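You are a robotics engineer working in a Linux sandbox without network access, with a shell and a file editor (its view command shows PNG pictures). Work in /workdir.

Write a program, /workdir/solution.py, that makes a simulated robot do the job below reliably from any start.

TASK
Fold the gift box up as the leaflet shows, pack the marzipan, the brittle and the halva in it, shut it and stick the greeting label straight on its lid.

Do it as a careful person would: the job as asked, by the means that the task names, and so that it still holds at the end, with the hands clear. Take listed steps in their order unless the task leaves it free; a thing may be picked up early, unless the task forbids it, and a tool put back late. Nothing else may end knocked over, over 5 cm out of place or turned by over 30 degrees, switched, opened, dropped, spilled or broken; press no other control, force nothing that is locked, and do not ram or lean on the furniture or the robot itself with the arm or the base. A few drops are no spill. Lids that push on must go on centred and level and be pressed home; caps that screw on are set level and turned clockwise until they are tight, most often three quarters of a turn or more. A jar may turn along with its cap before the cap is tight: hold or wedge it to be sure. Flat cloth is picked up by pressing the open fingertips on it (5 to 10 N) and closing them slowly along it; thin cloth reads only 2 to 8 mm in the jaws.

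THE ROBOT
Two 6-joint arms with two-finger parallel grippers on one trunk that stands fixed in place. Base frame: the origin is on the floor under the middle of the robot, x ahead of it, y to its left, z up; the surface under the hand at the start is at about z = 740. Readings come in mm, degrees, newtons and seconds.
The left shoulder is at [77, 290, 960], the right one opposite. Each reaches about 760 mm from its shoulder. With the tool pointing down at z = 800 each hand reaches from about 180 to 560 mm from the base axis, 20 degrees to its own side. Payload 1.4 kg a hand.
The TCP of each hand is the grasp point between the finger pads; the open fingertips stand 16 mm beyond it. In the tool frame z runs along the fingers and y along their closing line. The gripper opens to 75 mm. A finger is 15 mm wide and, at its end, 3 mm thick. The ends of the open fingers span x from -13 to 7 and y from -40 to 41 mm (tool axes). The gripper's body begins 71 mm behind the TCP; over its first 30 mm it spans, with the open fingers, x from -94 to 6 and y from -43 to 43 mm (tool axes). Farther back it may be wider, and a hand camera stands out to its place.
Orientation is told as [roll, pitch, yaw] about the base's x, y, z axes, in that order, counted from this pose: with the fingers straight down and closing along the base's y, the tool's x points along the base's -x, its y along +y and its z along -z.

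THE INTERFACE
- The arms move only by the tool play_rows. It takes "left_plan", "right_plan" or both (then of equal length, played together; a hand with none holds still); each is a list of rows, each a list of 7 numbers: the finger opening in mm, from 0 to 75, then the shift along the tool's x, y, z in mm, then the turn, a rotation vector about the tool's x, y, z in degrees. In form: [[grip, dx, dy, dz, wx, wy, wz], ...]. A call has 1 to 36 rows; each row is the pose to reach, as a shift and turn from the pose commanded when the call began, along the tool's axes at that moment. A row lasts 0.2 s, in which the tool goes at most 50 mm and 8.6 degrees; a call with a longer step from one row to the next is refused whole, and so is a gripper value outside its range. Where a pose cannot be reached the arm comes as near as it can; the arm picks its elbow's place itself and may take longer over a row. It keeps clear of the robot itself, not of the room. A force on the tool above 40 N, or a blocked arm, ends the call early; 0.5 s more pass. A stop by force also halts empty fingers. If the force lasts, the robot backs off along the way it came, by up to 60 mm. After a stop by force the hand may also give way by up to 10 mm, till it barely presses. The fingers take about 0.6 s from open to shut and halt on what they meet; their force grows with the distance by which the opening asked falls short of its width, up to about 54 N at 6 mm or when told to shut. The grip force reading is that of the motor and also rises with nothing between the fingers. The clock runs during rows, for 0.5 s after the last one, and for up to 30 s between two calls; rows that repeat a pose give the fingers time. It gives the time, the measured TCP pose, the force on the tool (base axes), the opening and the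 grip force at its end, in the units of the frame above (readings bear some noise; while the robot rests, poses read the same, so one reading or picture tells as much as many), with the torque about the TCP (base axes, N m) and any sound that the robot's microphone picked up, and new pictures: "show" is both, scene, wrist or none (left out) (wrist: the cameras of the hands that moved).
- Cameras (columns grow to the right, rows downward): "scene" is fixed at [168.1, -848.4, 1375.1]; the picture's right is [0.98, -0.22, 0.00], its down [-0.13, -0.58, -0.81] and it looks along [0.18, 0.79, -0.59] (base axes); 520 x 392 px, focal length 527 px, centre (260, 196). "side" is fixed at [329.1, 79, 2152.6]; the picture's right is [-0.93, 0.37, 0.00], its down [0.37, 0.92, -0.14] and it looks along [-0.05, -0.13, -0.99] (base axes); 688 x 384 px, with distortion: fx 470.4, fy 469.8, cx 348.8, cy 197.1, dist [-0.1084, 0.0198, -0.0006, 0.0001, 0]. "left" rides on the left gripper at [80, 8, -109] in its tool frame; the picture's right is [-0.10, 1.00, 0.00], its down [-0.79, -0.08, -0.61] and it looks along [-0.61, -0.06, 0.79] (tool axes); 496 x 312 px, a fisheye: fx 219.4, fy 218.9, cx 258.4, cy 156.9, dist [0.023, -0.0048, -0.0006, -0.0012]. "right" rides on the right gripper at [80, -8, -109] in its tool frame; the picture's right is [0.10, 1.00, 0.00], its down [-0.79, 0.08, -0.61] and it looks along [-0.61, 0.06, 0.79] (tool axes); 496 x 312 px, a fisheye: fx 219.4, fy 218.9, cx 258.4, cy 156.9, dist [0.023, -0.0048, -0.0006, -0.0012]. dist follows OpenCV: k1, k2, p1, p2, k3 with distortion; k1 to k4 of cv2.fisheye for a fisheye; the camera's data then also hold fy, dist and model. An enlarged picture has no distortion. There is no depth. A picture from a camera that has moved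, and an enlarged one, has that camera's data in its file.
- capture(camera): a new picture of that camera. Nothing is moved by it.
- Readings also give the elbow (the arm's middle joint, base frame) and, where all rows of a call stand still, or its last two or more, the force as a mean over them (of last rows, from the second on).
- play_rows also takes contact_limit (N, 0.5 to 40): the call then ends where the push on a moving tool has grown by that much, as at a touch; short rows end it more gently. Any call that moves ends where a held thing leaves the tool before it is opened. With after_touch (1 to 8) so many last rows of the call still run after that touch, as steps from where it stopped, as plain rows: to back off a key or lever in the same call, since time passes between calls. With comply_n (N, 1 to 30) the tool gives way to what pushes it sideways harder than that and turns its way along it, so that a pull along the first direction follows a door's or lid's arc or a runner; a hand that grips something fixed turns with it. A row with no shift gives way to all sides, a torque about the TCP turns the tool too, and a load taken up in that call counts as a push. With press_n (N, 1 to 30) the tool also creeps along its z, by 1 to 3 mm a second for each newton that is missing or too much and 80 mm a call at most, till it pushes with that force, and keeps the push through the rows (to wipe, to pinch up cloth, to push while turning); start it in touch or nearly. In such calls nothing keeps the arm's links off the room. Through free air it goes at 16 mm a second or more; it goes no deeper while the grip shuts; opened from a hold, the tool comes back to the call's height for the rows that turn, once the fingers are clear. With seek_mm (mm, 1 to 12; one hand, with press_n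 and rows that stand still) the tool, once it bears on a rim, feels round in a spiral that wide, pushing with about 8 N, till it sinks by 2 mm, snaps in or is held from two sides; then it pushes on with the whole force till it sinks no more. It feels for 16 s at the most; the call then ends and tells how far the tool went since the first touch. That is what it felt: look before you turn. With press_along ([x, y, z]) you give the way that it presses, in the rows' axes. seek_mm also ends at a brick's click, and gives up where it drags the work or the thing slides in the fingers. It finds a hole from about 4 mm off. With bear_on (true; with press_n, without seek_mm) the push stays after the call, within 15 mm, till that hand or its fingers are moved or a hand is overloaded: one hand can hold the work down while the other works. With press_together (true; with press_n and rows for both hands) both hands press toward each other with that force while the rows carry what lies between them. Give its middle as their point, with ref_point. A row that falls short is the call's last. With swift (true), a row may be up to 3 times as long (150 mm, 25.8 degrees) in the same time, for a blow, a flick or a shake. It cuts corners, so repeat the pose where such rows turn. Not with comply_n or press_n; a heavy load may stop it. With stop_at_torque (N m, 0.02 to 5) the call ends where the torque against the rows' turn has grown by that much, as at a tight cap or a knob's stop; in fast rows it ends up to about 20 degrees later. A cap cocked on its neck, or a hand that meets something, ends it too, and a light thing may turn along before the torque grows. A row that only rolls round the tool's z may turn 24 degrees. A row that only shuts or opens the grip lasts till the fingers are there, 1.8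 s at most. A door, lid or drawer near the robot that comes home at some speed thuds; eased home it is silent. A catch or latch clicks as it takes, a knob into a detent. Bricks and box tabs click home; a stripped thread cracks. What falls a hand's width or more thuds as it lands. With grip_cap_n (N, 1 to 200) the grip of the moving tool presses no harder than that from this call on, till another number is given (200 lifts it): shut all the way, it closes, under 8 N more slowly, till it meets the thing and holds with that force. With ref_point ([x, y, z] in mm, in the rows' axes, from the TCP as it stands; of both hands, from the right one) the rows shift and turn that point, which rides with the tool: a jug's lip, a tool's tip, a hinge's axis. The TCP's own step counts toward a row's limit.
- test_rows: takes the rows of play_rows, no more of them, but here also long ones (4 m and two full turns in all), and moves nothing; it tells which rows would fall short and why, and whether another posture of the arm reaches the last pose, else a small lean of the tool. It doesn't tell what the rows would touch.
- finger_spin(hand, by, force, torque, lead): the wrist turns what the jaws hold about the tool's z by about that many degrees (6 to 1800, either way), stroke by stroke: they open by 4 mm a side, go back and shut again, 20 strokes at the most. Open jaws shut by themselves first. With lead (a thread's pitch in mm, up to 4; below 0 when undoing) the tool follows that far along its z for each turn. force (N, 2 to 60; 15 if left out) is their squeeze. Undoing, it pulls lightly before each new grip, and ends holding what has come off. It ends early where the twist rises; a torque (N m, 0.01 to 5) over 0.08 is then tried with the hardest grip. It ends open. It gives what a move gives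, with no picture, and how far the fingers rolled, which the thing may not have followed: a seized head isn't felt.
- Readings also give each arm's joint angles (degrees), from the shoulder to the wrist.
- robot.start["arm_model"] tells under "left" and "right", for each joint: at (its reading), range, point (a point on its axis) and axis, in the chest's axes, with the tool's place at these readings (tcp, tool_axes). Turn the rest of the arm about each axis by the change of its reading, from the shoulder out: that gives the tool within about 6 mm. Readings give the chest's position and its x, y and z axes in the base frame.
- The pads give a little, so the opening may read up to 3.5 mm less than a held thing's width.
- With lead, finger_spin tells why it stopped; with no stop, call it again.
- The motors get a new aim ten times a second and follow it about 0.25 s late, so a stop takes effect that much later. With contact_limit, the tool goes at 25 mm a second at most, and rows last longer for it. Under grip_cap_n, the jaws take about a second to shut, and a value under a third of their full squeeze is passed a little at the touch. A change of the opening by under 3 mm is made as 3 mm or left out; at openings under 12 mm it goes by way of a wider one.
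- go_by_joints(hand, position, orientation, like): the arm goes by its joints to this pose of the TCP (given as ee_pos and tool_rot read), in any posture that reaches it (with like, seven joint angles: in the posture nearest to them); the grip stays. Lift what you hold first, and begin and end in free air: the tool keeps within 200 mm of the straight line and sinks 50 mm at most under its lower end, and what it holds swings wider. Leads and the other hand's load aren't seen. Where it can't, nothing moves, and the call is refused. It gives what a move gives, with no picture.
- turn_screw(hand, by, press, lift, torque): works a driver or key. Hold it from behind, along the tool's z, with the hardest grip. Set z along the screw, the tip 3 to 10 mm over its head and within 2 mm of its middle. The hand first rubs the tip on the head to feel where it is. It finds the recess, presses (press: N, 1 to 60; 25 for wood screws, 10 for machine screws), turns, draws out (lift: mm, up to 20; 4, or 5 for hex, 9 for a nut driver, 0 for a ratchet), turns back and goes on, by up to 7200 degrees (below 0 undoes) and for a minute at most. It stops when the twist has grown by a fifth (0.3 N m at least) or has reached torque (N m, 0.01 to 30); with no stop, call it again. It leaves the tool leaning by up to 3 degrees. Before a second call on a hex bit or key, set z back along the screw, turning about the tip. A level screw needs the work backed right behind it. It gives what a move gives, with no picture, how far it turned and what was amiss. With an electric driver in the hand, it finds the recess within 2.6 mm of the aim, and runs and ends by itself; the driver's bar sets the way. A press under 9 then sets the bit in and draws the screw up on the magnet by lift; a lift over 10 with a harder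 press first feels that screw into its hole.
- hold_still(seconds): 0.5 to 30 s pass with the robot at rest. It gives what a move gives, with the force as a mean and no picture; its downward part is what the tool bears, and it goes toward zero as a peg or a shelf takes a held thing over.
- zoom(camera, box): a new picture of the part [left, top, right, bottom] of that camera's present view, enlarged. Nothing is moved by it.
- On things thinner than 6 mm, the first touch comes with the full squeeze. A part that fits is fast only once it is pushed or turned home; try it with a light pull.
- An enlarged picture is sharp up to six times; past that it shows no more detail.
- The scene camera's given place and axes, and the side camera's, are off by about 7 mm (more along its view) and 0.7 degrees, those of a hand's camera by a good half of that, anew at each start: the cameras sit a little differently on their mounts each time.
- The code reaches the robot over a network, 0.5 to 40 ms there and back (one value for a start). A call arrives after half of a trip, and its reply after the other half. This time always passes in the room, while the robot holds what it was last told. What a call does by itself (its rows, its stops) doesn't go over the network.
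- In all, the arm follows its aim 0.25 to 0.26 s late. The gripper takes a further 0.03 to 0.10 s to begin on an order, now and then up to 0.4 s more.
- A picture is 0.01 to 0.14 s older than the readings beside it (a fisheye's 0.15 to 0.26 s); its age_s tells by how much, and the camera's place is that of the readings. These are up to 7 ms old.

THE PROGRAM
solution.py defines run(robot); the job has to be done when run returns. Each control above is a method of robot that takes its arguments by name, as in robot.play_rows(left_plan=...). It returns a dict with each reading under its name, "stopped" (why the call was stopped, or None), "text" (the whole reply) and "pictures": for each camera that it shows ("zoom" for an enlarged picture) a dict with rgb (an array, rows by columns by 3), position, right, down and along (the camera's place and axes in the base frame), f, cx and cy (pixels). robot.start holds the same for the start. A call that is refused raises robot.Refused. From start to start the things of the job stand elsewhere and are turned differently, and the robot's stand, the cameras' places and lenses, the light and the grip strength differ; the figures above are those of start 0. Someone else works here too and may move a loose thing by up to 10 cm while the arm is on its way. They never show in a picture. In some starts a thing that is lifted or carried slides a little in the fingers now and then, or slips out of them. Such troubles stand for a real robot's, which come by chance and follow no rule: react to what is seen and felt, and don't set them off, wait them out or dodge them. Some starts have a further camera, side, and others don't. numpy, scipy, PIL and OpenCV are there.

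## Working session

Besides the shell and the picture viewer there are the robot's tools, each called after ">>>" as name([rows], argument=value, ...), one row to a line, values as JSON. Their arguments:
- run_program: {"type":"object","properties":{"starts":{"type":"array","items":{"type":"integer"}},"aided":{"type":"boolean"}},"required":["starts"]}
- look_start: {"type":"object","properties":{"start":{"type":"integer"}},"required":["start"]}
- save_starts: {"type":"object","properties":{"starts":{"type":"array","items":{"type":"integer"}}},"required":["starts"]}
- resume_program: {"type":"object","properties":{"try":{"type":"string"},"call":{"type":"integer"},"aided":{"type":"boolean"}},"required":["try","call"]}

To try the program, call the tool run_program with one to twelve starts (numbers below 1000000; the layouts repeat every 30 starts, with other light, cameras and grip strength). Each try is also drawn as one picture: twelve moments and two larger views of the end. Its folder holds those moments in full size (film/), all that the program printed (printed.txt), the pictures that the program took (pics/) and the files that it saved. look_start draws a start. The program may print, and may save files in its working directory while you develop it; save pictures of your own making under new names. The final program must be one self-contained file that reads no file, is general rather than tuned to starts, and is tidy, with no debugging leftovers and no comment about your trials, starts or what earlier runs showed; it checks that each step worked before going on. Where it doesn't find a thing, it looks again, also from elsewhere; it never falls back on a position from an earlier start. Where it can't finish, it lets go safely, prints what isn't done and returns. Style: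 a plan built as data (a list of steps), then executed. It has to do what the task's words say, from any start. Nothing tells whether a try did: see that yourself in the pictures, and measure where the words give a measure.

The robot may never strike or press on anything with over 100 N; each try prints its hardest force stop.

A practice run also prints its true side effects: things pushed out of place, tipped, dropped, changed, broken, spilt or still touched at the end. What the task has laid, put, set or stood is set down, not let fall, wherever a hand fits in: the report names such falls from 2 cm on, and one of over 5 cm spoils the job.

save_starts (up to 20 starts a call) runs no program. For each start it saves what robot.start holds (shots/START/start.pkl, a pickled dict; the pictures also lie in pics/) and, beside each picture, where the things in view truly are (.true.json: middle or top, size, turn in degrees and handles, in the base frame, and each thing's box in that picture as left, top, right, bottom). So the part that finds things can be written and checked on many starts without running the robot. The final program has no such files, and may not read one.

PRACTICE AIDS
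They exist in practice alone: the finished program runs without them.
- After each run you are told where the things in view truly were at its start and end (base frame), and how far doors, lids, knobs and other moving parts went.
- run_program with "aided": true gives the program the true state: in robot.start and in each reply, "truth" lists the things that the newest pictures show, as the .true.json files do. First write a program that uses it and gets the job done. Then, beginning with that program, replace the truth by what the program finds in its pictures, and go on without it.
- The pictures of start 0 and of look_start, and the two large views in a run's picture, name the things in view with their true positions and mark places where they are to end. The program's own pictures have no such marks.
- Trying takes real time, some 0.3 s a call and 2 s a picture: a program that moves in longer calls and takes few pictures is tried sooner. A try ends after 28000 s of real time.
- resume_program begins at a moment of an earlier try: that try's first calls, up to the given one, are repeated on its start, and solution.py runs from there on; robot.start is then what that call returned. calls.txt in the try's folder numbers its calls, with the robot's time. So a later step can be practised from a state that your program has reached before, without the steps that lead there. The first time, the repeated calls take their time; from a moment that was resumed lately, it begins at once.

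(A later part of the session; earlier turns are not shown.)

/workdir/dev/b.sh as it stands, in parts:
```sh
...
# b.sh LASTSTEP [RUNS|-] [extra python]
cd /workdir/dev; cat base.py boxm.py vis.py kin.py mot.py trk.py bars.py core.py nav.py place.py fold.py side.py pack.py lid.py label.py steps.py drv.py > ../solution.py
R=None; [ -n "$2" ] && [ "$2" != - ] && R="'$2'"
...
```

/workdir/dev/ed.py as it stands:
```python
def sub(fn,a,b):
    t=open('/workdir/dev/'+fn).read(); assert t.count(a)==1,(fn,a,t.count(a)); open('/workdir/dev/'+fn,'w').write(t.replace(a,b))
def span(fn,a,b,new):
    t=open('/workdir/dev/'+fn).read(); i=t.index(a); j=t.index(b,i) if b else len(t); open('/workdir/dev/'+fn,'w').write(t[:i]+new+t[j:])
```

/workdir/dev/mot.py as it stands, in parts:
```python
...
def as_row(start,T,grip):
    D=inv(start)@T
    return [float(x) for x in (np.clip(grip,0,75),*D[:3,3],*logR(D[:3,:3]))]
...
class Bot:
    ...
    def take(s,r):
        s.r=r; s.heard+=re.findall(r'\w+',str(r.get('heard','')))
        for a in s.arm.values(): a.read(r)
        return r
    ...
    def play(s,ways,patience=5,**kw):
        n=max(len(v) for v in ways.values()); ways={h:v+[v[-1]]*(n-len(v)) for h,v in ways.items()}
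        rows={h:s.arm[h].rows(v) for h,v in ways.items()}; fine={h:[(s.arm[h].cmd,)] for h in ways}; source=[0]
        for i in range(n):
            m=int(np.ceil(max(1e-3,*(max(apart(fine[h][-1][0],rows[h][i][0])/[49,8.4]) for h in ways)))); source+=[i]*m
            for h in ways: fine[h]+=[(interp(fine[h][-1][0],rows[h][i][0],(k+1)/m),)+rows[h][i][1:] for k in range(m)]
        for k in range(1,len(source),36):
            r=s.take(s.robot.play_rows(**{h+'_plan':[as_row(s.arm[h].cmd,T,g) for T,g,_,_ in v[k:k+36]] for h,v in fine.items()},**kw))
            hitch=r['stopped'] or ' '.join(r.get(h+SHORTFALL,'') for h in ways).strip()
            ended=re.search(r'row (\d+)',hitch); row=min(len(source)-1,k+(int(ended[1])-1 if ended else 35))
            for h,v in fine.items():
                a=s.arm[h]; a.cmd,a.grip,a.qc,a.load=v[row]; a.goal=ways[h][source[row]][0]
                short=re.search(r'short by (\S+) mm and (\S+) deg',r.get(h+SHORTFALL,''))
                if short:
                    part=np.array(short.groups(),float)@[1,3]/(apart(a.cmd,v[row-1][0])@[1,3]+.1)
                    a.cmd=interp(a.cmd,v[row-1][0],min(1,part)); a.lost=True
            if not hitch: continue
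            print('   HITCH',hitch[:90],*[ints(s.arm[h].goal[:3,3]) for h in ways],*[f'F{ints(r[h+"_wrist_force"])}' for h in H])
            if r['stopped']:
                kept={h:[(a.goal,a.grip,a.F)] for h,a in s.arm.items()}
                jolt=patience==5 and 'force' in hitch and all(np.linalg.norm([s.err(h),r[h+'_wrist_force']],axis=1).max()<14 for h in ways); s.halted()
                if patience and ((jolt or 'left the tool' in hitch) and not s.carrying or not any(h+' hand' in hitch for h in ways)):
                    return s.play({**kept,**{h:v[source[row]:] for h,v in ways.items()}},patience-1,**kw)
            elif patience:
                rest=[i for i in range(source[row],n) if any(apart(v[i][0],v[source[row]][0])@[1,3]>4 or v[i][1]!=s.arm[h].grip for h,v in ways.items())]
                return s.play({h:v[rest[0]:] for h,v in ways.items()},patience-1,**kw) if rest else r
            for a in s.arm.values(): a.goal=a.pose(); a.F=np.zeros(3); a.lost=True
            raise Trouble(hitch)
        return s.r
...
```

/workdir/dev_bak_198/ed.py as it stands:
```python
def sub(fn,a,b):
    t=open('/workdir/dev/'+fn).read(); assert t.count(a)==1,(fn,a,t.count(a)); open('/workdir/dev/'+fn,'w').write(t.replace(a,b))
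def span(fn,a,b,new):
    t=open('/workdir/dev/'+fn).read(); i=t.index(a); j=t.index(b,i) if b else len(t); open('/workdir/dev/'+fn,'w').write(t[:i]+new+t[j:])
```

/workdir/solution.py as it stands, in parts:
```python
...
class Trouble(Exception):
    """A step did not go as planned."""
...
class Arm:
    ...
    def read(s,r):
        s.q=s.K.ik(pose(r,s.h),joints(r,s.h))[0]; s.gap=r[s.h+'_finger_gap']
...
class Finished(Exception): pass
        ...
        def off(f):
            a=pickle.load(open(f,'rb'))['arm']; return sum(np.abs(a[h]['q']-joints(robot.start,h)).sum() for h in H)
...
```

```bash
cd /workdir/dev; cp -r ../dev ../dev_bak_205; python3 final.py; wc -l ../solution.py; grep -n "jolt" -B4 -A8 ../solution.py | cut -c1-140; grep -n "def take_label" -A34 ../solution.py; grep -n "print(" ../solution.py
```

```text
unknown set() idle []
undefined attributes set()
missing steps []
2865 lines 139371 chars
2865 ../solution.py
535-            if not hitch:
536-                continue
537-            if r['stopped']:
538-                kept = {h: [(a.goal, a.grip, a.force)] for h, a in self.arm.items()}
539:                jolt = (patience == 5 and 'force' in hitch
540-                        and all(np.linalg.norm([self.miss(h), r[h + '_wrist_force']], axis=1).max() < 14 for h in ways))
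541-                self.halted()
542:                if patience and ((jolt or 'left the tool' in hitch) and not self.carrying
543-                                 or not any(h + ' hand' in hitch for h in ways)):
544-                    return self.play({**kept, **{h: v[source[row]:] for h, v in ways.items()}}, patience - 1, **kw)
545-            elif patience:
546-                rest = [i for i in range(source[row], n)
547-                        if any(apart(v[i][0], v[source[row]][0]) @ [1, 3] > 4 or v[i][1] != self.arm[h].grip
548-                               for h, v in ways.items())]
549-                return self.play({h: v[rest[0]:] for h, v in ways.items()}, patience - 1, **kw) if rest else r
550-            for a in self.arm.values():
2639:    def take_label(self):
2640-        """Pinches the label's end, giving way to the lower finger so that the label does not buckle, and peels it off.
2641-        """
2642-        if self.peeled:
2643-            return
2644-        h = 'right'
2645-        self.let_go('left')
2646-        self.park('left')
2647-        for deeper in (4, 6, 8):
2648-            self.reach_label(deeper)
2649-            for x, z, gap in ((deeper, -1.5, 22), (deeper - 3, 3, 13)):
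2650-                self.move(mm=4, hold=2, **{h: (self.trimmed(h, self.at_label(x, z)), gap)})
2651-            self.shut(h, 25)
2652-            self.wait(1)
2653-            self.peeled = True
2654-            self.move(mm=8, hold=2, **{h: [self.at_label(-6, 12), self.at_label(-25, 28), self.at_label(-45, 75)]})
2655-            _, share, shown = fit_block(self.view(h), 'label', self.label, (12, 12, 5, 0.01, 0.01, 10))
2656-            self.peeled = share * shown < 0.6
2657-            if self.peeled:
2658-                return
2659-        raise Trouble('the label slips out of the jaws')
2660-
2661-    def stick_label(self):
2662-        """Holds the label over the lid till the left hand's camera sees it straight, lays it down from its far end and
2663-        pins it.
2664-        """
2665-        h = 'right'
2666-        free = 85 - PINCHED
2667-        end = np.array([LID_MIDDLE + 42.5, 0, LID_TOP]) + GLARE
2668-
2669-        def held(tilt, slope, rise=0):
2670-            si, co = sincos(slope)
2671-            return make_pose(Ry(tilt),
2672-                             end + [-free * co * (1 - ((tilt - slope) / 170) ** 2), 0, rise + free * si]) @ self.pinch
2673-
2732:        print(f"The label lies {np.hypot(x, y):.0f} mm from the lid's middle, {abs(turn):.0f} degrees off straight.")
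2825:            print(f'{stage.name}: {trouble}')
2842:                print(f'looking again: {trouble}')
2865:        print('Not done: ' + '; '.join(stage.name for stage in undone) + '.')
```

```bash
cd /workdir; python3 - <<'E'
exec(open('/workdir/dev/ed.py').read())
sub('label.py',"Pinches the label's end, giving way to the lower finger so that the label does not buckle, and peels it off.","Pinches the label's end, drawing back as the jaws shut so that it does not buckle, and peels it off.")
E
grep -n "Bot.play\|^play" dev/docs.txt; sed -n 505,522p solution.py; sed -n 1,40p solution.py
```

```text
41:Bot.play: Plays the ways in as few calls as will do. It goes on after a harmless stop, and raises Trouble at any other.
        a.lost = False

    def play(self, ways, patience=5, **kw):
        """Plays the ways in as few calls as will do. It goes on after a harmless stop, and raises Trouble at any other.
        """
        n = max(len(v) for v in ways.values())
        ways = {h: v + [v[-1]] * (n - len(v)) for h, v in ways.items()}
        rows = {h: self.arm[h].rows(v) for h, v in ways.items()}
        fine = {h: [(self.arm[h].command,)] for h in ways}
        source = [0]
        for i in range(n):
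            m = int(np.ceil(max(0.001, *(max(apart(fine[h][-1][0], rows[h][i][0]) / [49, 8.4]) for h in ways))))
            source += [i] * m
            for h in ways:
                fine[h] += [(between(fine[h][-1][0], rows[h][i][0], (k + 1) / m),) + rows[h][i][1:] for k in range(m)]
        for k in range(1, len(source), 36):
            r = self.take(self.robot.play_rows(**{h + '_plan': [as_row(self.arm[h].command, T, g) for T, g, _,
                                                                _ in v[k:k + 36]] for h, v in fine.items()}, **kw))
"""Folds the gift box, packs the three sweets, shuts the lid and sticks the greeting label on it.

The job is a list of stages (build_plan). Each stage names its steps and tells from what was seen, felt or heard
whether it is done. Job.work carries out the first stage that is not done; after a setback it clears the hands, looks
at the box afresh and tries again.

The box is followed by fitting a hinged model of the blank to the pictures of the hands' cameras. The flat blank also
serves to calibrate the soft arms. Folded card springs back, so each crease is bent well past square and held.

Units are mm, degrees, newtons and seconds. Poses are 4 x 4 matrices. The box frame lies in the middle of the box's
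base, with x toward the lid, y to the left and z up. h names a hand.
"""
import re
from collections import Counter, namedtuple
from functools import lru_cache, partial
from itertools import product

import cv2
import numpy as np
from scipy.spatial.transform import Rotation


# ----------------------------------------------------------------------------------------------------------------------
# Poses and pictures
# ----------------------------------------------------------------------------------------------------------------------


class Trouble(Exception):
    """A step did not go as planned."""


TOOL_DOWN = np.diag([-1.0, 1.0, -1.0])


def tool_axes(r):
    """The tool's axes for a reading of roll, pitch and yaw."""
    return Rotation.from_euler('xyz', r, degrees=True).as_matrix() @ TOOL_DOWN


def tool_angles(R):
```

```bash
cd /workdir; python3 - <<'E'
exec(open('/workdir/dev/ed.py').read())
sub('docs.txt',"Plays the ways in as few calls as will do. It goes on after a harmless stop, and raises Trouble at any other.","Plays the ways in few calls. It goes on after a harmless stop or one brief jolt, else it raises Trouble.")
sub('mot.py',"r=s.take(s.robot.play_rows(**{h+'_plan':[as_row(s.arm[h].cmd,T,g) for T,g,_,_ in v[k:k+36]] for h,v in fine.items()},**kw))","plans={h+'_plan':[as_row(s.arm[h].cmd,*row[:2]) for row in v[k:k+36]] for h,v in fine.items()}; r=s.take(s.robot.play_rows(**plans,**kw))")
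E
cd dev; python3 final.py; cp ../solution.py ../final_206.py
```

```text
unknown set() idle []
undefined attributes set()
missing steps []
2864 lines 139320 chars
```

>>> run_program(starts=[121,123,125,140,142,143,145,146,147,148])

```text
start 121: the program ran to its end; ended at 1121 s after 473 calls; force stops 1, the hardest at 40 N; side effects: none; picture: runs/206_start121/film.png
truly, at the start (base frame, mm): gift box middle [379.0, -35.0, 741.0], turned -93.0 degrees; marzipan middle [504.0, 319.0, 757.0], turned -117.0 degrees; gift box inside top [383.0, -35.0, 743.0], turned -93.0 degrees; brittle middle [580.0, 286.0, 756.0], turned -113.0 degrees; halva middle [655.0, 254.0, 757.0], turned -109.0 degrees; greeting label middle [468.0, -422.0, 815.0], turned -89.0 degrees; gift box right front ear middle [281.0, -152.0, 741.0], turned to -0.0 degrees (shut 90.0, open 0.0); gift box front wall middle [286.0, -30.0, 741.0], turned to 0.0 degrees (shut 90.0, open 0.0); gift box right outer wall middle [372.0, -165.0, 741.0], turned to 0.0 degrees (shut 90.0, open 0.0); gift box right wall top middle [370.0, -199.0, 741.0], turned to 0.0 degrees (shut 90.0, open 0.0); gift box right inner wall middle [369.0, -234.0, 741.0], turned to 0.0 degrees (shut 90.0, open 0.0); gift box left front ear middle [294.0, 92.0, 741.0], turned to -0.0 degrees (shut 90.0, open 0.0); gift box right back ear middle [464.0, -162.0, 741.0], turned to 0.0 degrees (shut 90.0, open 0.0); gift box back wall middle [472.0, -40.0, 741.0], turned to -0.0 degrees (shut 90.0, open 0.0); gift box left outer wall middle [386.0, 95.0, 741.0], turned to 0.0 degrees (shut 90.0, open 0.0); gift box left wall top middle [387.0, 130.0, 741.0], turned to 0.0 degrees (shut 90.0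, open 0.0)
truly, at the end (base frame, mm): gift box middle [400.0, 7.0, 741.0], turned -83.0 degrees; marzipan middle [396.0, 59.0, 752.0], turned -176.0 degrees; gift box inside top [404.0, 8.0, 743.0], turned -83.0 degrees; brittle middle [409.0, -48.0, 751.0], turned -174.0 degrees; halva middle [398.0, 12.0, 752.0], turned -175.0 degrees; greeting label middle [400.0, 5.0, 804.0], turned -83.0 degrees; gift box right wall top middle [412.0, -87.0, 805.0], turned to 85.5 degrees (shut 90.0, open 0.0); gift box left wall top middle [388.0, 101.0, 805.0], turned to 86.6 degrees (shut 90.0, open 0.0); gift box right front ear middle [378.0, -92.0, 772.0], turned to 89.5 degrees (shut 90.0, open 0.0); gift box right outer wall middle [412.0, -91.0, 773.0], turned to 89.6 degrees (shut 90.0, open 0.0); gift box right lid wing middle [411.0, -76.0, 779.0], turned to 97.7 degrees (shut 90.0, open 0.0); gift box left front ear middle [354.0, 97.0, 772.0], turned to 89.5 degrees (shut 90.0, open 0.0); gift box left lid wing middle [389.0, 93.0, 779.0], turned to 90.1 degrees (shut 90.0, open 0.0); gift box left outer wall middle [387.0, 105.0, 773.0], turned to 89.6 degrees (shut 90.0, open 0.0); gift box right inner wall middle [412.0, -84.0, 774.0], turned to 93.8 degrees (shut 90.0, open 0.0); gift box left inner wall middle [388.0, 98.0, 774.0], turned to 92.7 degrees (shut 90.0, open 0.0)
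truly, parts that move: gift box right front ear turns from 90 (shut) to 0 (open) degrees: -0 at the start, -13.9 to 154.7 on the way, 89.5 at the end; gift box front wall turns from 90 (shut) to 0 (open) degrees: 0 at the start, 0 to 141.6 on the way, 89.4 at the end; gift box right outer wall turns from 90 (shut) to 0 (open) degrees: 0 at the start, -0.6 to 90.5 on the way, 89.6 at the end; gift box right wall top turns from 90 (shut) to 0 (open) degrees: 0 at the start, 0 to 89.6 on the way, 85.5 at the end; gift box right inner wall turns from 90 (shut) to 0 (open) degrees: 0 at the start, -0.8 to 110.4 on the way, 93.8 at the end; gift box left front ear turns from 90 (shut) to 0 (open) degrees: -0 at the start, -16.9 to 146.1 on the way, 89.5 at the end; gift box right back ear turns from 90 (shut) to 0 (open) degrees: 0 at the start, -1.9 to 148.1 on the way, 89.6 at the end; gift box back wall turns from 90 (shut) to 0 (open) degrees: -0 at the start, -0 to 137.7 on the way, 90.9 at the end
roll the right side over the ears: the tabs did not click
The label lies 3 mm from the lid's middle, 1 degrees off straight.

start 123: the program ran to its end; ended at 1030 s after 433 calls; force stops 0; side effects: none; picture: runs/206_start123/film.png
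truly, at the start (base frame, mm): gift box middle [235.0, -115.0, 741.0], turned -93.0 degrees; marzipan middle [410.0, 258.0, 757.0], turned 89.0 degrees; gift box inside top [239.0, -115.0, 743.0], turned -93.0 degrees; brittle middle [328.0, 255.0, 756.0], turned 93.0 degrees; halva middle [246.0, 251.0, 757.0], turned 97.0 degrees; greeting label middle [377.0, -392.0, 815.0], turned -105.0 degrees; sweets board middle [328.0, 255.0, 744.0], turned 93.0 degrees; gift box left inner wall middle [246.0, 84.0, 741.0], turned to 0.0 degrees (shut 90.0, open 0.0); gift box left wall top middle [244.0, 50.0, 741.0], turned to 0.0 degrees (shut 90.0, open 0.0); gift box left back ear middle [333.0, 2.0, 741.0], turned to 0.0 degrees (shut 90.0, open 0.0); gift box back wall middle [328.0, -120.0, 741.0], turned to -0.0 degrees (shut 90.0, open 0.0); gift box left outer wall middle [242.0, 15.0, 741.0], turned to 0.0 degrees (shut 90.0, open 0.0); gift box right back ear middle [320.0, -242.0, 741.0], turned to 0.0 degrees (shut 90.0, open 0.0); gift box left lid wing middle [426.0, -15.0, 741.0], turned to 0.0 degrees (shut 90.0, open 0.0); gift box right outer wall middle [228.0, -245.0, 741.0], turned to 0.0 degrees (shut 90.0, open 0.0); gift box lid middle [419.0, -125.0, 741.0], turned to -0.0 degrees (shut 90.0, open 0.0)
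truly, at the end (base frame, mm): gift box middle [387.0, -13.0, 741.0], turned -81.0 degrees; marzipan middle [383.0, 40.0, 752.0], turned -173.0 degrees; gift box inside top [391.0, -13.0, 743.0], turned -81.0 degrees; brittle middle [399.0, -64.0, 751.0], turned -171.0 degrees; halva middle [384.0, -9.0, 752.0], turned -172.0 degrees; greeting label middle [385.0, -14.0, 804.0], turned -82.0 degrees; gift box right wall top middle [402.0, -107.0, 805.0], turned to 85.4 degrees (shut 90.0, open 0.0); gift box left wall top middle [373.0, 81.0, 805.0], turned to 81.9 degrees (shut 90.0, open 0.0); gift box right lid wing middle [401.0, -100.0, 779.0], turned to 89.1 degrees (shut 90.0, open 0.0); gift box right outer wall middle [403.0, -111.0, 773.0], turned to 89.6 degrees (shut 90.0, open 0.0); gift box left outer wall middle [372.0, 84.0, 773.0], turned to 89.6 degrees (shut 90.0, open 0.0); gift box left lid wing middle [375.0, 72.0, 779.0], turned to 92.5 degrees (shut 90.0, open 0.0); gift box right inner wall middle [401.0, -104.0, 774.0], turned to 93.9 degrees (shut 90.0, open 0.0); gift box left inner wall middle [373.0, 77.0, 774.0], turned to 97.4 degrees (shut 90.0, open 0.0); gift box right back ear middle [435.0, -102.0, 771.0], turned to 89.6 degrees (shut 90.0, open 0.0); gift box left back ear middle [406.0, 86.0, 771.0], turned to 89.6 degrees (shut 90.0, open 0.0)
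truly, parts that move: gift box left inner wall turns from 90 (shut) to 0 (open) degrees: 0 at the start, -0.4 to 109.9 on the way, 97.4 at the end; gift box left wall top turns from 90 (shut) to 0 (open) degrees: 0 at the start, 0 to 98.1 on the way, 81.9 at the end; gift box left back ear turns from 90 (shut) to 0 (open) degrees: 0 at the start, -2.3 to 145 on the way, 89.6 at the end; gift box back wall turns from 90 (shut) to 0 (open) degrees: -0 at the start, -0 to 138.2 on the way, 90.9 at the end; gift box left outer wall turns from 90 (shut) to 0 (open) degrees: 0 at the start, -0.2 to 90.5 on the way, 89.6 at the end; gift box right back ear turns from 90 (shut) to 0 (open) degrees: 0 at the start, -0.1 to 146.8 on the way, 89.6 at the end; gift box left lid wing turns from 90 (shut) to 0 (open) degrees: 0 at the start, 0 to 163.3 on the way, 92.5 at the end; gift box right outer wall turns from 90 (shut) to 0 (open) degrees: 0 at the start, 0 to 90.4 on the way, 89.6 at the end
The label lies 5 mm from the lid's middle, 1 degrees off straight.

start 125: the program ran to its end; ended at 1040 s after 454 calls; force stops 0; side effects: none; picture: runs/206_start125/film.png
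truly, at the start (base frame, mm): gift box middle [242.0, -21.0, 741.0], turned -92.0 degrees; marzipan middle [218.0, 426.0, 757.0], turned -143.0 degrees; gift box inside top [246.0, -21.0, 743.0], turned -92.0 degrees; brittle middle [271.0, 364.0, 756.0], turned -139.0 degrees; halva middle [324.0, 302.0, 757.0], turned -135.0 degrees; greeting label middle [380.0, -342.0, 815.0], turned -79.0 degrees; sweets board middle [271.0, 364.0, 744.0], turned -139.0 degrees; gift box back wall middle [336.0, -24.0, 741.0], turned to -0.0 degrees (shut 90.0, open 0.0); gift box left inner wall middle [248.0, 178.0, 741.0], turned to 0.0 degrees (shut 90.0, open 0.0); gift box front wall middle [150.0, -18.0, 741.0], turned to 0.0 degrees (shut 90.0, open 0.0); gift box right outer wall middle [239.0, -151.0, 741.0], turned to 0.0 degrees (shut 90.0, open 0.0); gift box right back ear middle [330.0, -146.0, 741.0], turned to 0.0 degrees (shut 90.0, open 0.0); gift box left outer wall middle [246.0, 109.0, 741.0], turned to 0.0 degrees (shut 90.0, open 0.0); gift box left back ear middle [338.0, 99.0, 741.0], turned to 0.0 degrees (shut 90.0, open 0.0); gift box left wall top middle [247.0, 144.0, 741.0], turned to 0.0 degrees (shut 90.0, open 0.0); gift box lid middle [427.0, -27.0, 741.0], turned to -0.0 degrees (shut 90.0, open 0.0)
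truly, at the end (base frame, mm): gift box middle [366.0, -45.0, 741.0], turned -88.0 degrees; marzipan middle [370.0, 12.0, 752.0], turned -180.0 degrees; brittle middle [369.0, -93.0, 751.0], turned -179.0 degrees; halva middle [367.0, -36.0, 752.0], turned -179.0 degrees; greeting label middle [364.0, -49.0, 804.0], turned -89.0 degrees; gift box left wall top middle [364.0, 50.0, 804.0], turned to 91.0 degrees (shut 90.0, open 0.0); gift box right wall top middle [369.0, -140.0, 805.0], turned to 82.2 degrees (shut 90.0, open 0.0); gift box left lid wing middle [364.0, 42.0, 779.0], turned to 89.1 degrees (shut 90.0, open 0.0); gift box left front ear middle [329.0, 49.0, 772.0], turned to 89.5 degrees (shut 90.0, open 0.0); gift box left outer wall middle [363.0, 53.0, 773.0], turned to 89.6 degrees (shut 90.0, open 0.0); gift box left inner wall middle [364.0, 46.0, 773.0], turned to 88.3 degrees (shut 90.0, open 0.0); gift box right front ear middle [335.0, -141.0, 772.0], turned to 89.5 degrees (shut 90.0, open 0.0); gift box right lid wing middle [369.0, -132.0, 779.0], turned to 89.1 degrees (shut 90.0, open 0.0); gift box right outer wall middle [369.0, -144.0, 773.0], turned to 89.6 degrees (shut 90.0, open 0.0); gift box right inner wall middle [369.0, -136.0, 774.0], turned to 97.1 degrees (shut 90.0, open 0.0); gift box left back ear middle [397.0, 51.0, 771.0], turned to 89.6 degrees (shut 90.0, open 0.0)
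truly, parts that move: gift box back wall turns from 90 (shut) to 0 (open) degrees: -0 at the start, -0 to 136.8 on the way, 90.9 at the end; gift box left inner wall turns from 90 (shut) to 0 (open) degrees: 0 at the start, -1.6 to 90.7 on the way, 88.3 at the end; gift box front wall turns from 90 (shut) to 0 (open) degrees: 0 at the start, 0 to 147.5 on the way, 89.4 at the end; gift box right outer wall turns from 90 (shut) to 0 (open) degrees: 0 at the start, 0 to 90.4 on the way, 89.6 at the end; gift box right back ear turns from 90 (shut) to 0 (open) degrees: 0 at the start, 0 to 143.5 on the way, 89.6 at the end; gift box left outer wall turns from 90 (shut) to 0 (open) degrees: 0 at the start, -0.3 to 90.4 on the way, 89.6 at the end; gift box left back ear turns from 90 (shut) to 0 (open) degrees: 0 at the start, -2.3 to 144.6 on the way, 89.6 at the end; gift box left wall top turns from 90 (shut) to 0 (open) degrees: 0 at the start, 0 to 98.8 on the way, 91 at the end
The label lies 1 mm from the lid's middle, 1 degrees off straight.

start 140: the program ran to its end; ended at 1218 s after 493 calls; force stops 1, the hardest at 40 N; side effects: none; picture: runs/206_start140/film.png
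truly, at the start (base frame, mm): gift box middle [268.0, -120.0, 741.0], turned -88.0 degrees; marzipan middle [515.0, 185.0, 757.0], turned 81.0 degrees; gift box inside top [272.0, -120.0, 743.0], turned -88.0 degrees; brittle middle [433.0, 192.0, 756.0], turned 85.0 degrees; halva middle [351.0, 199.0, 757.0], turned 89.0 degrees; greeting label middle [432.0, -492.0, 815.0], turned -72.0 degrees; gift box back wall middle [361.0, -116.0, 741.0], turned to -0.0 degrees (shut 90.0, open 0.0); gift box right outer wall middle [273.0, -250.0, 741.0], turned to 0.0 degrees (shut 90.0, open 0.0); gift box right back ear middle [364.0, -239.0, 741.0], turned to 0.0 degrees (shut 90.0, open 0.0); gift box front wall middle [176.0, -123.0, 741.0], turned to 0.0 degrees (shut 90.0, open 0.0); gift box right wall top middle [274.0, -284.0, 741.0], turned to 0.0 degrees (shut 90.0, open 0.0); gift box right front ear middle [181.0, -245.0, 741.0], turned to 0.0 degrees (shut 90.0, open 0.0); gift box lid middle [453.0, -113.0, 741.0], turned to -0.0 degrees (shut 90.0, open 0.0); gift box left outer wall middle [264.0, 10.0, 741.0], turned to 0.0 degrees (shut 90.0, open 0.0); gift box left back ear middle [356.0, 6.0, 741.0], turned to 0.0 degrees (shut 90.0, open 0.0); gift box right inner wall middle [275.0, -319.0, 741.0], turned to 0.0 degrees (shut 90.0, open 0.0)
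truly, at the end (base frame, mm): gift box middle [386.0, -27.0, 741.0], turned -82.0 degrees; marzipan middle [380.0, 34.0, 752.0], turned -173.0 degrees; gift box inside top [390.0, -26.0, 743.0], turned -82.0 degrees; brittle middle [394.0, -76.0, 751.0], turned -172.0 degrees; halva middle [385.0, -18.0, 752.0], turned -171.0 degrees; greeting label middle [384.0, -27.0, 804.0], turned -81.0 degrees; gift box left wall top middle [372.0, 67.0, 805.0], turned to 76.5 degrees (shut 90.0, open 0.0); gift box right wall top middle [400.0, -121.0, 805.0], turned to 85.2 degrees (shut 90.0, open 0.0); gift box left front ear middle [338.0, 62.0, 772.0], turned to 89.6 degrees (shut 90.0, open 0.0); gift box left outer wall middle [372.0, 70.0, 773.0], turned to 89.7 degrees (shut 90.0, open 0.0); gift box left lid wing middle [374.0, 56.0, 779.0], turned to 97.7 degrees (shut 90.0, open 0.0); gift box left inner wall middle [373.0, 63.0, 775.0], turned to 102.6 degrees (shut 90.0, open 0.0); gift box right outer wall middle [400.0, -124.0, 773.0], turned to 89.6 degrees (shut 90.0, open 0.0); gift box right front ear middle [366.0, -126.0, 772.0], turned to 89.5 degrees (shut 90.0, open 0.0); gift box right lid wing middle [399.0, -111.0, 779.0], turned to 95.3 degrees (shut 90.0, open 0.0); gift box right inner wall middle [399.0, -117.0, 774.0], turned to 94.1 degrees (shut 90.0, open 0.0)
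truly, parts that move: gift box back wall turns from 90 (shut) to 0 (open) degrees: -0 at the start, -0 to 138.4 on the way, 90.8 at the end; gift box right outer wall turns from 90 (shut) to 0 (open) degrees: 0 at the start, 0 to 90.4 on the way, 89.6 at the end; gift box right back ear turns from 90 (shut) to 0 (open) degrees: 0 at the start, 0 to 145.9 on the way, 89.6 at the end; gift box front wall turns from 90 (shut) to 0 (open) degrees: 0 at the start, 0 to 147.6 on the way, 89.4 at the end; gift box right wall top turns from 90 (shut) to 0 (open) degrees: 0 at the start, 0 to 94.7 on the way, 85.2 at the end; gift box right front ear turns from 90 (shut) to 0 (open) degrees: 0 at the start, -30.7 to 145.2 on the way, 89.5 at the end; gift box lid turns from 90 (shut) to 0 (open) degrees: -0 at the start, -20.7 to 91.5 on the way, 91.4 at the end; gift box left outer wall turns from 90 (shut) to 0 (open) degrees: 0 at the start, 0 to 90.4 on the way, 89.7 at the end
lift the left side flap: the side flap is not in the jaws
lift the left side flap: the side flap is not in the jaws
The label lies 9 mm from the lid's middle, 0 degrees off straight.

start 142: the program ran to its end; ended at 984 s after 405 calls; force stops 0; side effects: none; picture: runs/206_start142/film.png
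truly, at the start (base frame, mm): gift box middle [341.0, -159.0, 741.0], turned -71.0 degrees; marzipan middle [557.0, 341.0, 757.0], turned 153.0 degrees; gift box inside top [345.0, -158.0, 743.0], turned -71.0 degrees; brittle middle [525.0, 266.0, 756.0], turned 157.0 degrees; halva middle [493.0, 191.0, 757.0], turned 161.0 degrees; greeting label middle [448.0, -483.0, 815.0], turned -95.0 degrees; gift box front wall middle [253.0, -190.0, 741.0], turned to 0.0 degrees (shut 90.0, open 0.0); gift box left front ear middle [214.0, -74.0, 741.0], turned to -0.0 degrees (shut 90.0, open 0.0); gift box left outer wall middle [298.0, -36.0, 741.0], turned to 0.0 degrees (shut 90.0, open 0.0); gift box back wall middle [429.0, -129.0, 741.0], turned to -0.0 degrees (shut 90.0, open 0.0); gift box right front ear middle [294.0, -305.0, 741.0], turned to -0.0 degrees (shut 90.0, open 0.0); gift box left wall top middle [286.0, -4.0, 741.0], turned to 0.0 degrees (shut 90.0, open 0.0); gift box right outer wall middle [384.0, -282.0, 741.0], turned to 0.0 degrees (shut 90.0, open 0.0); gift box left back ear middle [387.0, -13.0, 741.0], turned to 0.0 degrees (shut 90.0, open 0.0); gift box left inner wall middle [275.0, 29.0, 741.0], turned to 0.0 degrees (shut 90.0, open 0.0); gift box right wall top middle [395.0, -315.0, 741.0], turned to 0.0 degrees (shut 90.0, open 0.0)
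truly, at the end (base frame, mm): gift box middle [380.0, -16.0, 741.0], turned -84.0 degrees; marzipan middle [378.0, 33.0, 752.0], turned -175.0 degrees; gift box inside top [384.0, -16.0, 743.0], turned -84.0 degrees; brittle middle [389.0, -69.0, 751.0], turned -176.0 degrees; halva middle [380.0, -8.0, 752.0], turned -174.0 degrees; greeting label middle [378.0, -14.0, 804.0], turned -85.0 degrees; gift box left wall top middle [370.0, 79.0, 805.0], turned to 87.7 degrees (shut 90.0, open 0.0); gift box right wall top middle [390.0, -111.0, 805.0], turned to 89.7 degrees (shut 90.0, open 0.0); gift box left front ear middle [336.0, 75.0, 772.0], turned to 89.5 degrees (shut 90.0, open 0.0); gift box left outer wall middle [370.0, 82.0, 773.0], turned to 89.6 degrees (shut 90.0, open 0.0); gift box left lid wing middle [371.0, 69.0, 779.0], turned to 93.2 degrees (shut 90.0, open 0.0); gift box right outer wall middle [390.0, -114.0, 773.0], turned to 89.6 degrees (shut 90.0, open 0.0); gift box right lid wing middle [389.0, -102.0, 779.0], turned to 92.5 degrees (shut 90.0, open 0.0); gift box right front ear middle [356.0, -114.0, 772.0], turned to 89.5 degrees (shut 90.0, open 0.0); gift box left inner wall middle [371.0, 75.0, 774.0], turned to 91.7 degrees (shut 90.0, open 0.0); gift box right inner wall middle [389.0, -107.0, 774.0], turned to 89.6 degrees (shut 90.0, open 0.0)
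truly, parts that move: gift box front wall turns from 90 (shut) to 0 (open) degrees: 0 at the start, -0.1 to 147.2 on the way, 89.3 at the end; gift box left front ear turns from 90 (shut) to 0 (open) degrees: -0 at the start, -29.9 to 143.7 on the way, 89.5 at the end; gift box left outer wall turns from 90 (shut) to 0 (open) degrees: 0 at the start, -0.1 to 90.4 on the way, 89.6 at the end; gift box back wall turns from 90 (shut) to 0 (open) degrees: -0 at the start, -0 to 137.7 on the way, 91.1 at the end; gift box right front ear turns from 90 (shut) to 0 (open) degrees: -0 at the start, -28.8 to 147.1 on the way, 89.5 at the end; gift box left wall top turns from 90 (shut) to 0 (open) degrees: 0 at the start, 0 to 99 on the way, 87.7 at the end; gift box right outer wall turns from 90 (shut) to 0 (open) degrees: 0 at the start, -0.1 to 90.4 on the way, 89.6 at the end; gift box left back ear turns from 90 (shut) to 0 (open) degrees: 0 at the start, -1.8 to 144 on the way, 89.6 at the end
The label lies 7 mm from the lid's middle, 2 degrees off straight.

start 143: the program ran to its end; ended at 1014 s after 446 calls; force stops 0; side effects: none; picture: runs/206_start143/film.png
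truly, at the start (base frame, mm): gift box middle [450.0, -157.0, 741.0], turned -101.0 degrees; marzipan middle [431.0, 278.0, 757.0], turned -125.0 degrees; gift box inside top [454.0, -157.0, 743.0], turned -101.0 degrees; brittle middle [502.0, 236.0, 756.0], turned -121.0 degrees; halva middle [572.0, 194.0, 757.0], turned -117.0 degrees; greeting label middle [526.0, -475.0, 815.0], turned -83.0 degrees; gift box right front ear middle [337.0, -259.0, 741.0], turned to -0.0 degrees (shut 90.0, open 0.0); gift box front wall middle [359.0, -139.0, 741.0], turned to 0.0 degrees (shut 90.0, open 0.0); gift box right outer wall middle [426.0, -284.0, 741.0], turned to 0.0 degrees (shut 90.0, open 0.0); gift box right wall top middle [419.0, -318.0, 741.0], turned to 0.0 degrees (shut 90.0, open 0.0); gift box right inner wall middle [412.0, -352.0, 741.0], turned to 0.0 degrees (shut 90.0, open 0.0); gift box left front ear middle [384.0, -19.0, 741.0], turned to -0.0 degrees (shut 90.0, open 0.0); gift box right back ear middle [517.0, -294.0, 741.0], turned to 0.0 degrees (shut 90.0, open 0.0); gift box back wall middle [542.0, -174.0, 741.0], turned to -0.0 degrees (shut 90.0, open 0.0); gift box left outer wall middle [475.0, -29.0, 741.0], turned to 0.0 degrees (shut 90.0, open 0.0); gift box left wall top middle [482.0, 5.0, 741.0], turned to 0.0 degrees (shut 90.0, open 0.0)
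truly, at the end (base frame, mm): gift box middle [394.0, -16.0, 741.0], turned -82.0 degrees; marzipan middle [386.0, 43.0, 752.0], turned -173.0 degrees; gift box inside top [398.0, -15.0, 743.0], turned -82.0 degrees; brittle middle [399.0, -66.0, 751.0], turned 9.0 degrees; halva middle [390.0, -7.0, 752.0], turned -172.0 degrees; greeting label middle [392.0, -12.0, 804.0], turned -82.0 degrees; gift box right wall top middle [407.0, -110.0, 805.0], turned to 81.2 degrees (shut 90.0, open 0.0); gift box left wall top middle [382.0, 78.0, 805.0], turned to 88.2 degrees (shut 90.0, open 0.0); gift box right lid wing middle [406.0, -102.0, 779.0], turned to 89.7 degrees (shut 90.0, open 0.0); gift box right front ear middle [373.0, -115.0, 772.0], turned to 89.5 degrees (shut 90.0, open 0.0); gift box right outer wall middle [408.0, -114.0, 773.0], turned to 89.6 degrees (shut 90.0, open 0.0); gift box left front ear middle [348.0, 74.0, 772.0], turned to 89.5 degrees (shut 90.0, open 0.0); gift box left outer wall middle [381.0, 82.0, 773.0], turned to 89.6 degrees (shut 90.0, open 0.0); gift box left lid wing middle [383.0, 68.0, 779.0], turned to 94.8 degrees (shut 90.0, open 0.0); gift box right inner wall middle [407.0, -106.0, 775.0], turned to 98.1 degrees (shut 90.0, open 0.0); gift box left inner wall middle [382.0, 75.0, 774.0], turned to 91.2 degrees (shut 90.0, open 0.0)
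truly, parts that move: gift box right front ear turns from 90 (shut) to 0 (open) degrees: -0 at the start, -51 to 147.1 on the way, 89.5 at the end; gift box front wall turns from 90 (shut) to 0 (open) degrees: 0 at the start, -0.2 to 152.7 on the way, 89.3 at the end; gift box right outer wall turns from 90 (shut) to 0 (open) degrees: 0 at the start, 0 to 90.4 on the way, 89.6 at the end; gift box right wall top turns from 90 (shut) to 0 (open) degrees: 0 at the start, 0 to 98 on the way, 81.2 at the end; gift box right inner wall turns from 90 (shut) to 0 (open) degrees: 0 at the start, -3.5 to 107.1 on the way, 98.1 at the end; gift box left front ear turns from 90 (shut) to 0 (open) degrees: -0 at the start, -51 to 147.6 on the way, 89.5 at the end; gift box right back ear turns from 90 (shut) to 0 (open) degrees: 0 at the start, -3.1 to 150.1 on the way, 89.6 at the end; gift box back wall turns from 90 (shut) to 0 (open) degrees: -0 at the start, -0 to 137.9 on the way, 91.1 at the end
The label lies 8 mm from the lid's middle, 1 degrees off straight.

start 145: the program ran to its end; ended at 1054 s after 435 calls; force stops 0; side effects: none; picture: runs/206_start145/film.png
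truly, at the start (base frame, mm): gift box middle [353.0, -28.0, 741.0], turned -98.0 degrees; marzipan middle [530.0, 301.0, 757.0], turned -23.0 degrees; gift box inside top [357.0, -29.0, 743.0], turned -98.0 degrees; brittle middle [557.0, 378.0, 756.0], turned -19.0 degrees; halva middle [584.0, 456.0, 757.0], turned -15.0 degrees; greeting label middle [479.0, -349.0, 815.0], turned -63.0 degrees; gift box front wall middle [261.0, -15.0, 741.0], turned to 0.0 degrees (shut 90.0, open 0.0); gift box right front ear middle [245.0, -137.0, 741.0], turned to -0.0 degrees (shut 90.0, open 0.0); gift box right outer wall middle [335.0, -157.0, 741.0], turned to 0.0 degrees (shut 90.0, open 0.0); gift box right wall top middle [330.0, -191.0, 741.0], turned to 0.0 degrees (shut 90.0, open 0.0); gift box left front ear middle [279.0, 106.0, 741.0], turned to -0.0 degrees (shut 90.0, open 0.0); gift box back wall middle [445.0, -41.0, 741.0], turned to -0.0 degrees (shut 90.0, open 0.0); gift box right inner wall middle [326.0, -225.0, 741.0], turned to 0.0 degrees (shut 90.0, open 0.0); gift box left outer wall middle [371.0, 101.0, 741.0], turned to 0.0 degrees (shut 90.0, open 0.0); gift box right back ear middle [427.0, -162.0, 741.0], turned to 0.0 degrees (shut 90.0, open 0.0); gift box left wall top middle [375.0, 135.0, 741.0], turned to 0.0 degrees (shut 90.0, open 0.0)
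truly, at the end (base frame, mm): gift box middle [390.0, -11.0, 741.0], turned -85.0 degrees; marzipan middle [385.0, 45.0, 752.0], turned 3.0 degrees; gift box inside top [394.0, -11.0, 743.0], turned -85.0 degrees; brittle middle [389.0, -62.0, 751.0], turned 2.0 degrees; halva middle [387.0, -3.0, 752.0], turned 5.0 degrees; greeting label middle [391.0, -17.0, 804.0], turned -85.0 degrees; gift box left wall top middle [382.0, 84.0, 805.0], turned to 85.1 degrees (shut 90.0, open 0.0); gift box right wall top middle [398.0, -106.0, 805.0], turned to 78.1 degrees (shut 90.0, open 0.0); gift box left front ear middle [348.0, 81.0, 772.0], turned to 89.5 degrees (shut 90.0, open 0.0); gift box left outer wall middle [382.0, 87.0, 773.0], turned to 89.6 degrees (shut 90.0, open 0.0); gift box left lid wing middle [384.0, 73.0, 779.0], turned to 97.5 degrees (shut 90.0, open 0.0); gift box left inner wall middle [382.0, 80.0, 774.0], turned to 94.2 degrees (shut 90.0, open 0.0); gift box right front ear middle [364.0, -109.0, 772.0], turned to 89.6 degrees (shut 90.0, open 0.0); gift box right outer wall middle [399.0, -109.0, 773.0], turned to 89.7 degrees (shut 90.0, open 0.0); gift box right lid wing middle [398.0, -97.0, 779.0], turned to 90.3 degrees (shut 90.0, open 0.0); gift box right inner wall middle [398.0, -102.0, 775.0], turned to 101.1 degrees (shut 90.0, open 0.0)
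truly, parts that move: gift box front wall turns from 90 (shut) to 0 (open) degrees: 0 at the start, 0 to 147.5 on the way, 89.4 at the end; gift box right front ear turns from 90 (shut) to 0 (open) degrees: -0 at the start, -30.1 to 144 on the way, 89.6 at the end; gift box right outer wall turns from 90 (shut) to 0 (open) degrees: 0 at the start, -0.2 to 90.4 on the way, 89.7 at the end; gift box right wall top turns from 90 (shut) to 0 (open) degrees: 0 at the start, 0 to 80.3 on the way, 78.1 at the end; gift box left front ear turns from 90 (shut) to 0 (open) degrees: -0 at the start, -31 to 146.8 on the way, 89.5 at the end; gift box back wall turns from 90 (shut) to 0 (open) degrees: -0 at the start, -0.1 to 139 on the way, 90.9 at the end; gift box right inner wall turns from 90 (shut) to 0 (open) degrees: 0 at the start, 0 to 111.1 on the way, 101.1 at the end; gift box left outer wall turns from 90 (shut) to 0 (open) degrees: 0 at the start, -0.2 to 90.4 on the way, 89.6 at the end
The label lies 1 mm from the lid's middle, 1 degrees off straight.

start 146: the program ran to its end; ended at 996 s after 421 calls; force stops 0; side effects: none; picture: runs/206_start146/film.png
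truly, at the start (base frame, mm): gift box middle [288.0, 24.0, 741.0], turned -116.0 degrees; marzipan middle [234.0, 349.0, 757.0], turned -92.0 degrees; gift box inside top [292.0, 22.0, 743.0], turned -116.0 degrees; brittle middle [316.0, 351.0, 756.0], turned -88.0 degrees; halva middle [398.0, 353.0, 757.0], turned -84.0 degrees; greeting label middle [424.0, -353.0, 815.0], turned -89.0 degrees; gift box right outer wall middle [231.0, -93.0, 741.0], turned to 0.0 degrees (shut 90.0, open 0.0); gift box back wall middle [372.0, -18.0, 741.0], turned to -0.0 degrees (shut 90.0, open 0.0); gift box front wall middle [205.0, 64.0, 741.0], turned to 0.0 degrees (shut 90.0, open 0.0); gift box right back ear middle [316.0, -127.0, 741.0], turned to 0.0 degrees (shut 90.0, open 0.0); gift box right wall top middle [215.0, -124.0, 741.0], turned to 0.0 degrees (shut 90.0, open 0.0); gift box right front ear middle [152.0, -46.0, 741.0], turned to -0.0 degrees (shut 90.0, open 0.0); sweets board middle [316.0, 351.0, 744.0], turned -88.0 degrees; gift box left inner wall middle [376.0, 202.0, 741.0], turned to 0.0 degrees (shut 90.0, open 0.0); gift box right inner wall middle [200.0, -155.0, 741.0], turned to 0.0 degrees (shut 90.0, open 0.0); gift box left wall top middle [361.0, 171.0, 741.0], turned to 0.0 degrees (shut 90.0, open 0.0)
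truly, at the end (base frame, mm): gift box middle [383.0, -18.0, 741.0], turned -84.0 degrees; marzipan middle [380.0, 34.0, 752.0], turned 4.0 degrees; brittle middle [391.0, -71.0, 751.0], turned -174.0 degrees; halva middle [384.0, -16.0, 752.0], turned 6.0 degrees; greeting label middle [380.0, -21.0, 804.0], turned -85.0 degrees; gift box left wall top middle [374.0, 77.0, 805.0], turned to 89.7 degrees (shut 90.0, open 0.0); gift box right wall top middle [392.0, -113.0, 805.0], turned to 89.8 degrees (shut 90.0, open 0.0); gift box left outer wall middle [373.0, 80.0, 773.0], turned to 89.6 degrees (shut 90.0, open 0.0); gift box left front ear middle [340.0, 73.0, 772.0], turned to 89.5 degrees (shut 90.0, open 0.0); gift box right outer wall middle [392.0, -116.0, 773.0], turned to 89.6 degrees (shut 90.0, open 0.0); gift box left lid wing middle [375.0, 67.0, 779.0], turned to 94.5 degrees (shut 90.0, open 0.0); gift box right lid wing middle [392.0, -102.0, 779.0], turned to 95.1 degrees (shut 90.0, open 0.0); gift box left inner wall middle [374.0, 73.0, 774.0], turned to 89.7 degrees (shut 90.0, open 0.0); gift box right inner wall middle [392.0, -109.0, 774.0], turned to 89.6 degrees (shut 90.0, open 0.0); gift box left back ear middle [407.0, 80.0, 771.0], turned to 89.6 degrees (shut 90.0, open 0.0); gift box lid middle [383.0, -18.0, 802.0], turned to 91.2 degrees (shut 90.0, open 0.0)
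truly, parts that move: gift box right outer wall turns from 90 (shut) to 0 (open) degrees: 0 at the start, 0 to 90.4 on the way, 89.6 at the end; gift box back wall turns from 90 (shut) to 0 (open) degrees: -0 at the start, -0.1 to 138.4 on the way, 91 at the end; gift box front wall turns from 90 (shut) to 0 (open) degrees: 0 at the start, -0.1 to 151.3 on the way, 89.3 at the end; gift box right back ear turns from 90 (shut) to 0 (open) degrees: 0 at the start, 0 to 146.3 on the way, 89.6 at the end; gift box right wall top turns from 90 (shut) to 0 (open) degrees: 0 at the start, 0 to 98 on the way, 89.8 at the end; gift box right front ear turns from 90 (shut) to 0 (open) degrees: -0 at the start, -46.1 to 146.9 on the way, 89.5 at the end; gift box left inner wall turns from 90 (shut) to 0 (open) degrees: 0 at the start, 0 to 91.6 on the way, 89.7 at the end; gift box right inner wall turns from 90 (shut) to 0 (open) degrees: 0 at the start, -0.2 to 102.4 on the way, 89.6 at the end
The label lies 3 mm from the lid's middle, 0 degrees off straight.

start 147: the program ran to its end; ended at 1035 s after 442 calls; force stops 0; side effects: none; picture: runs/206_start147/film.png
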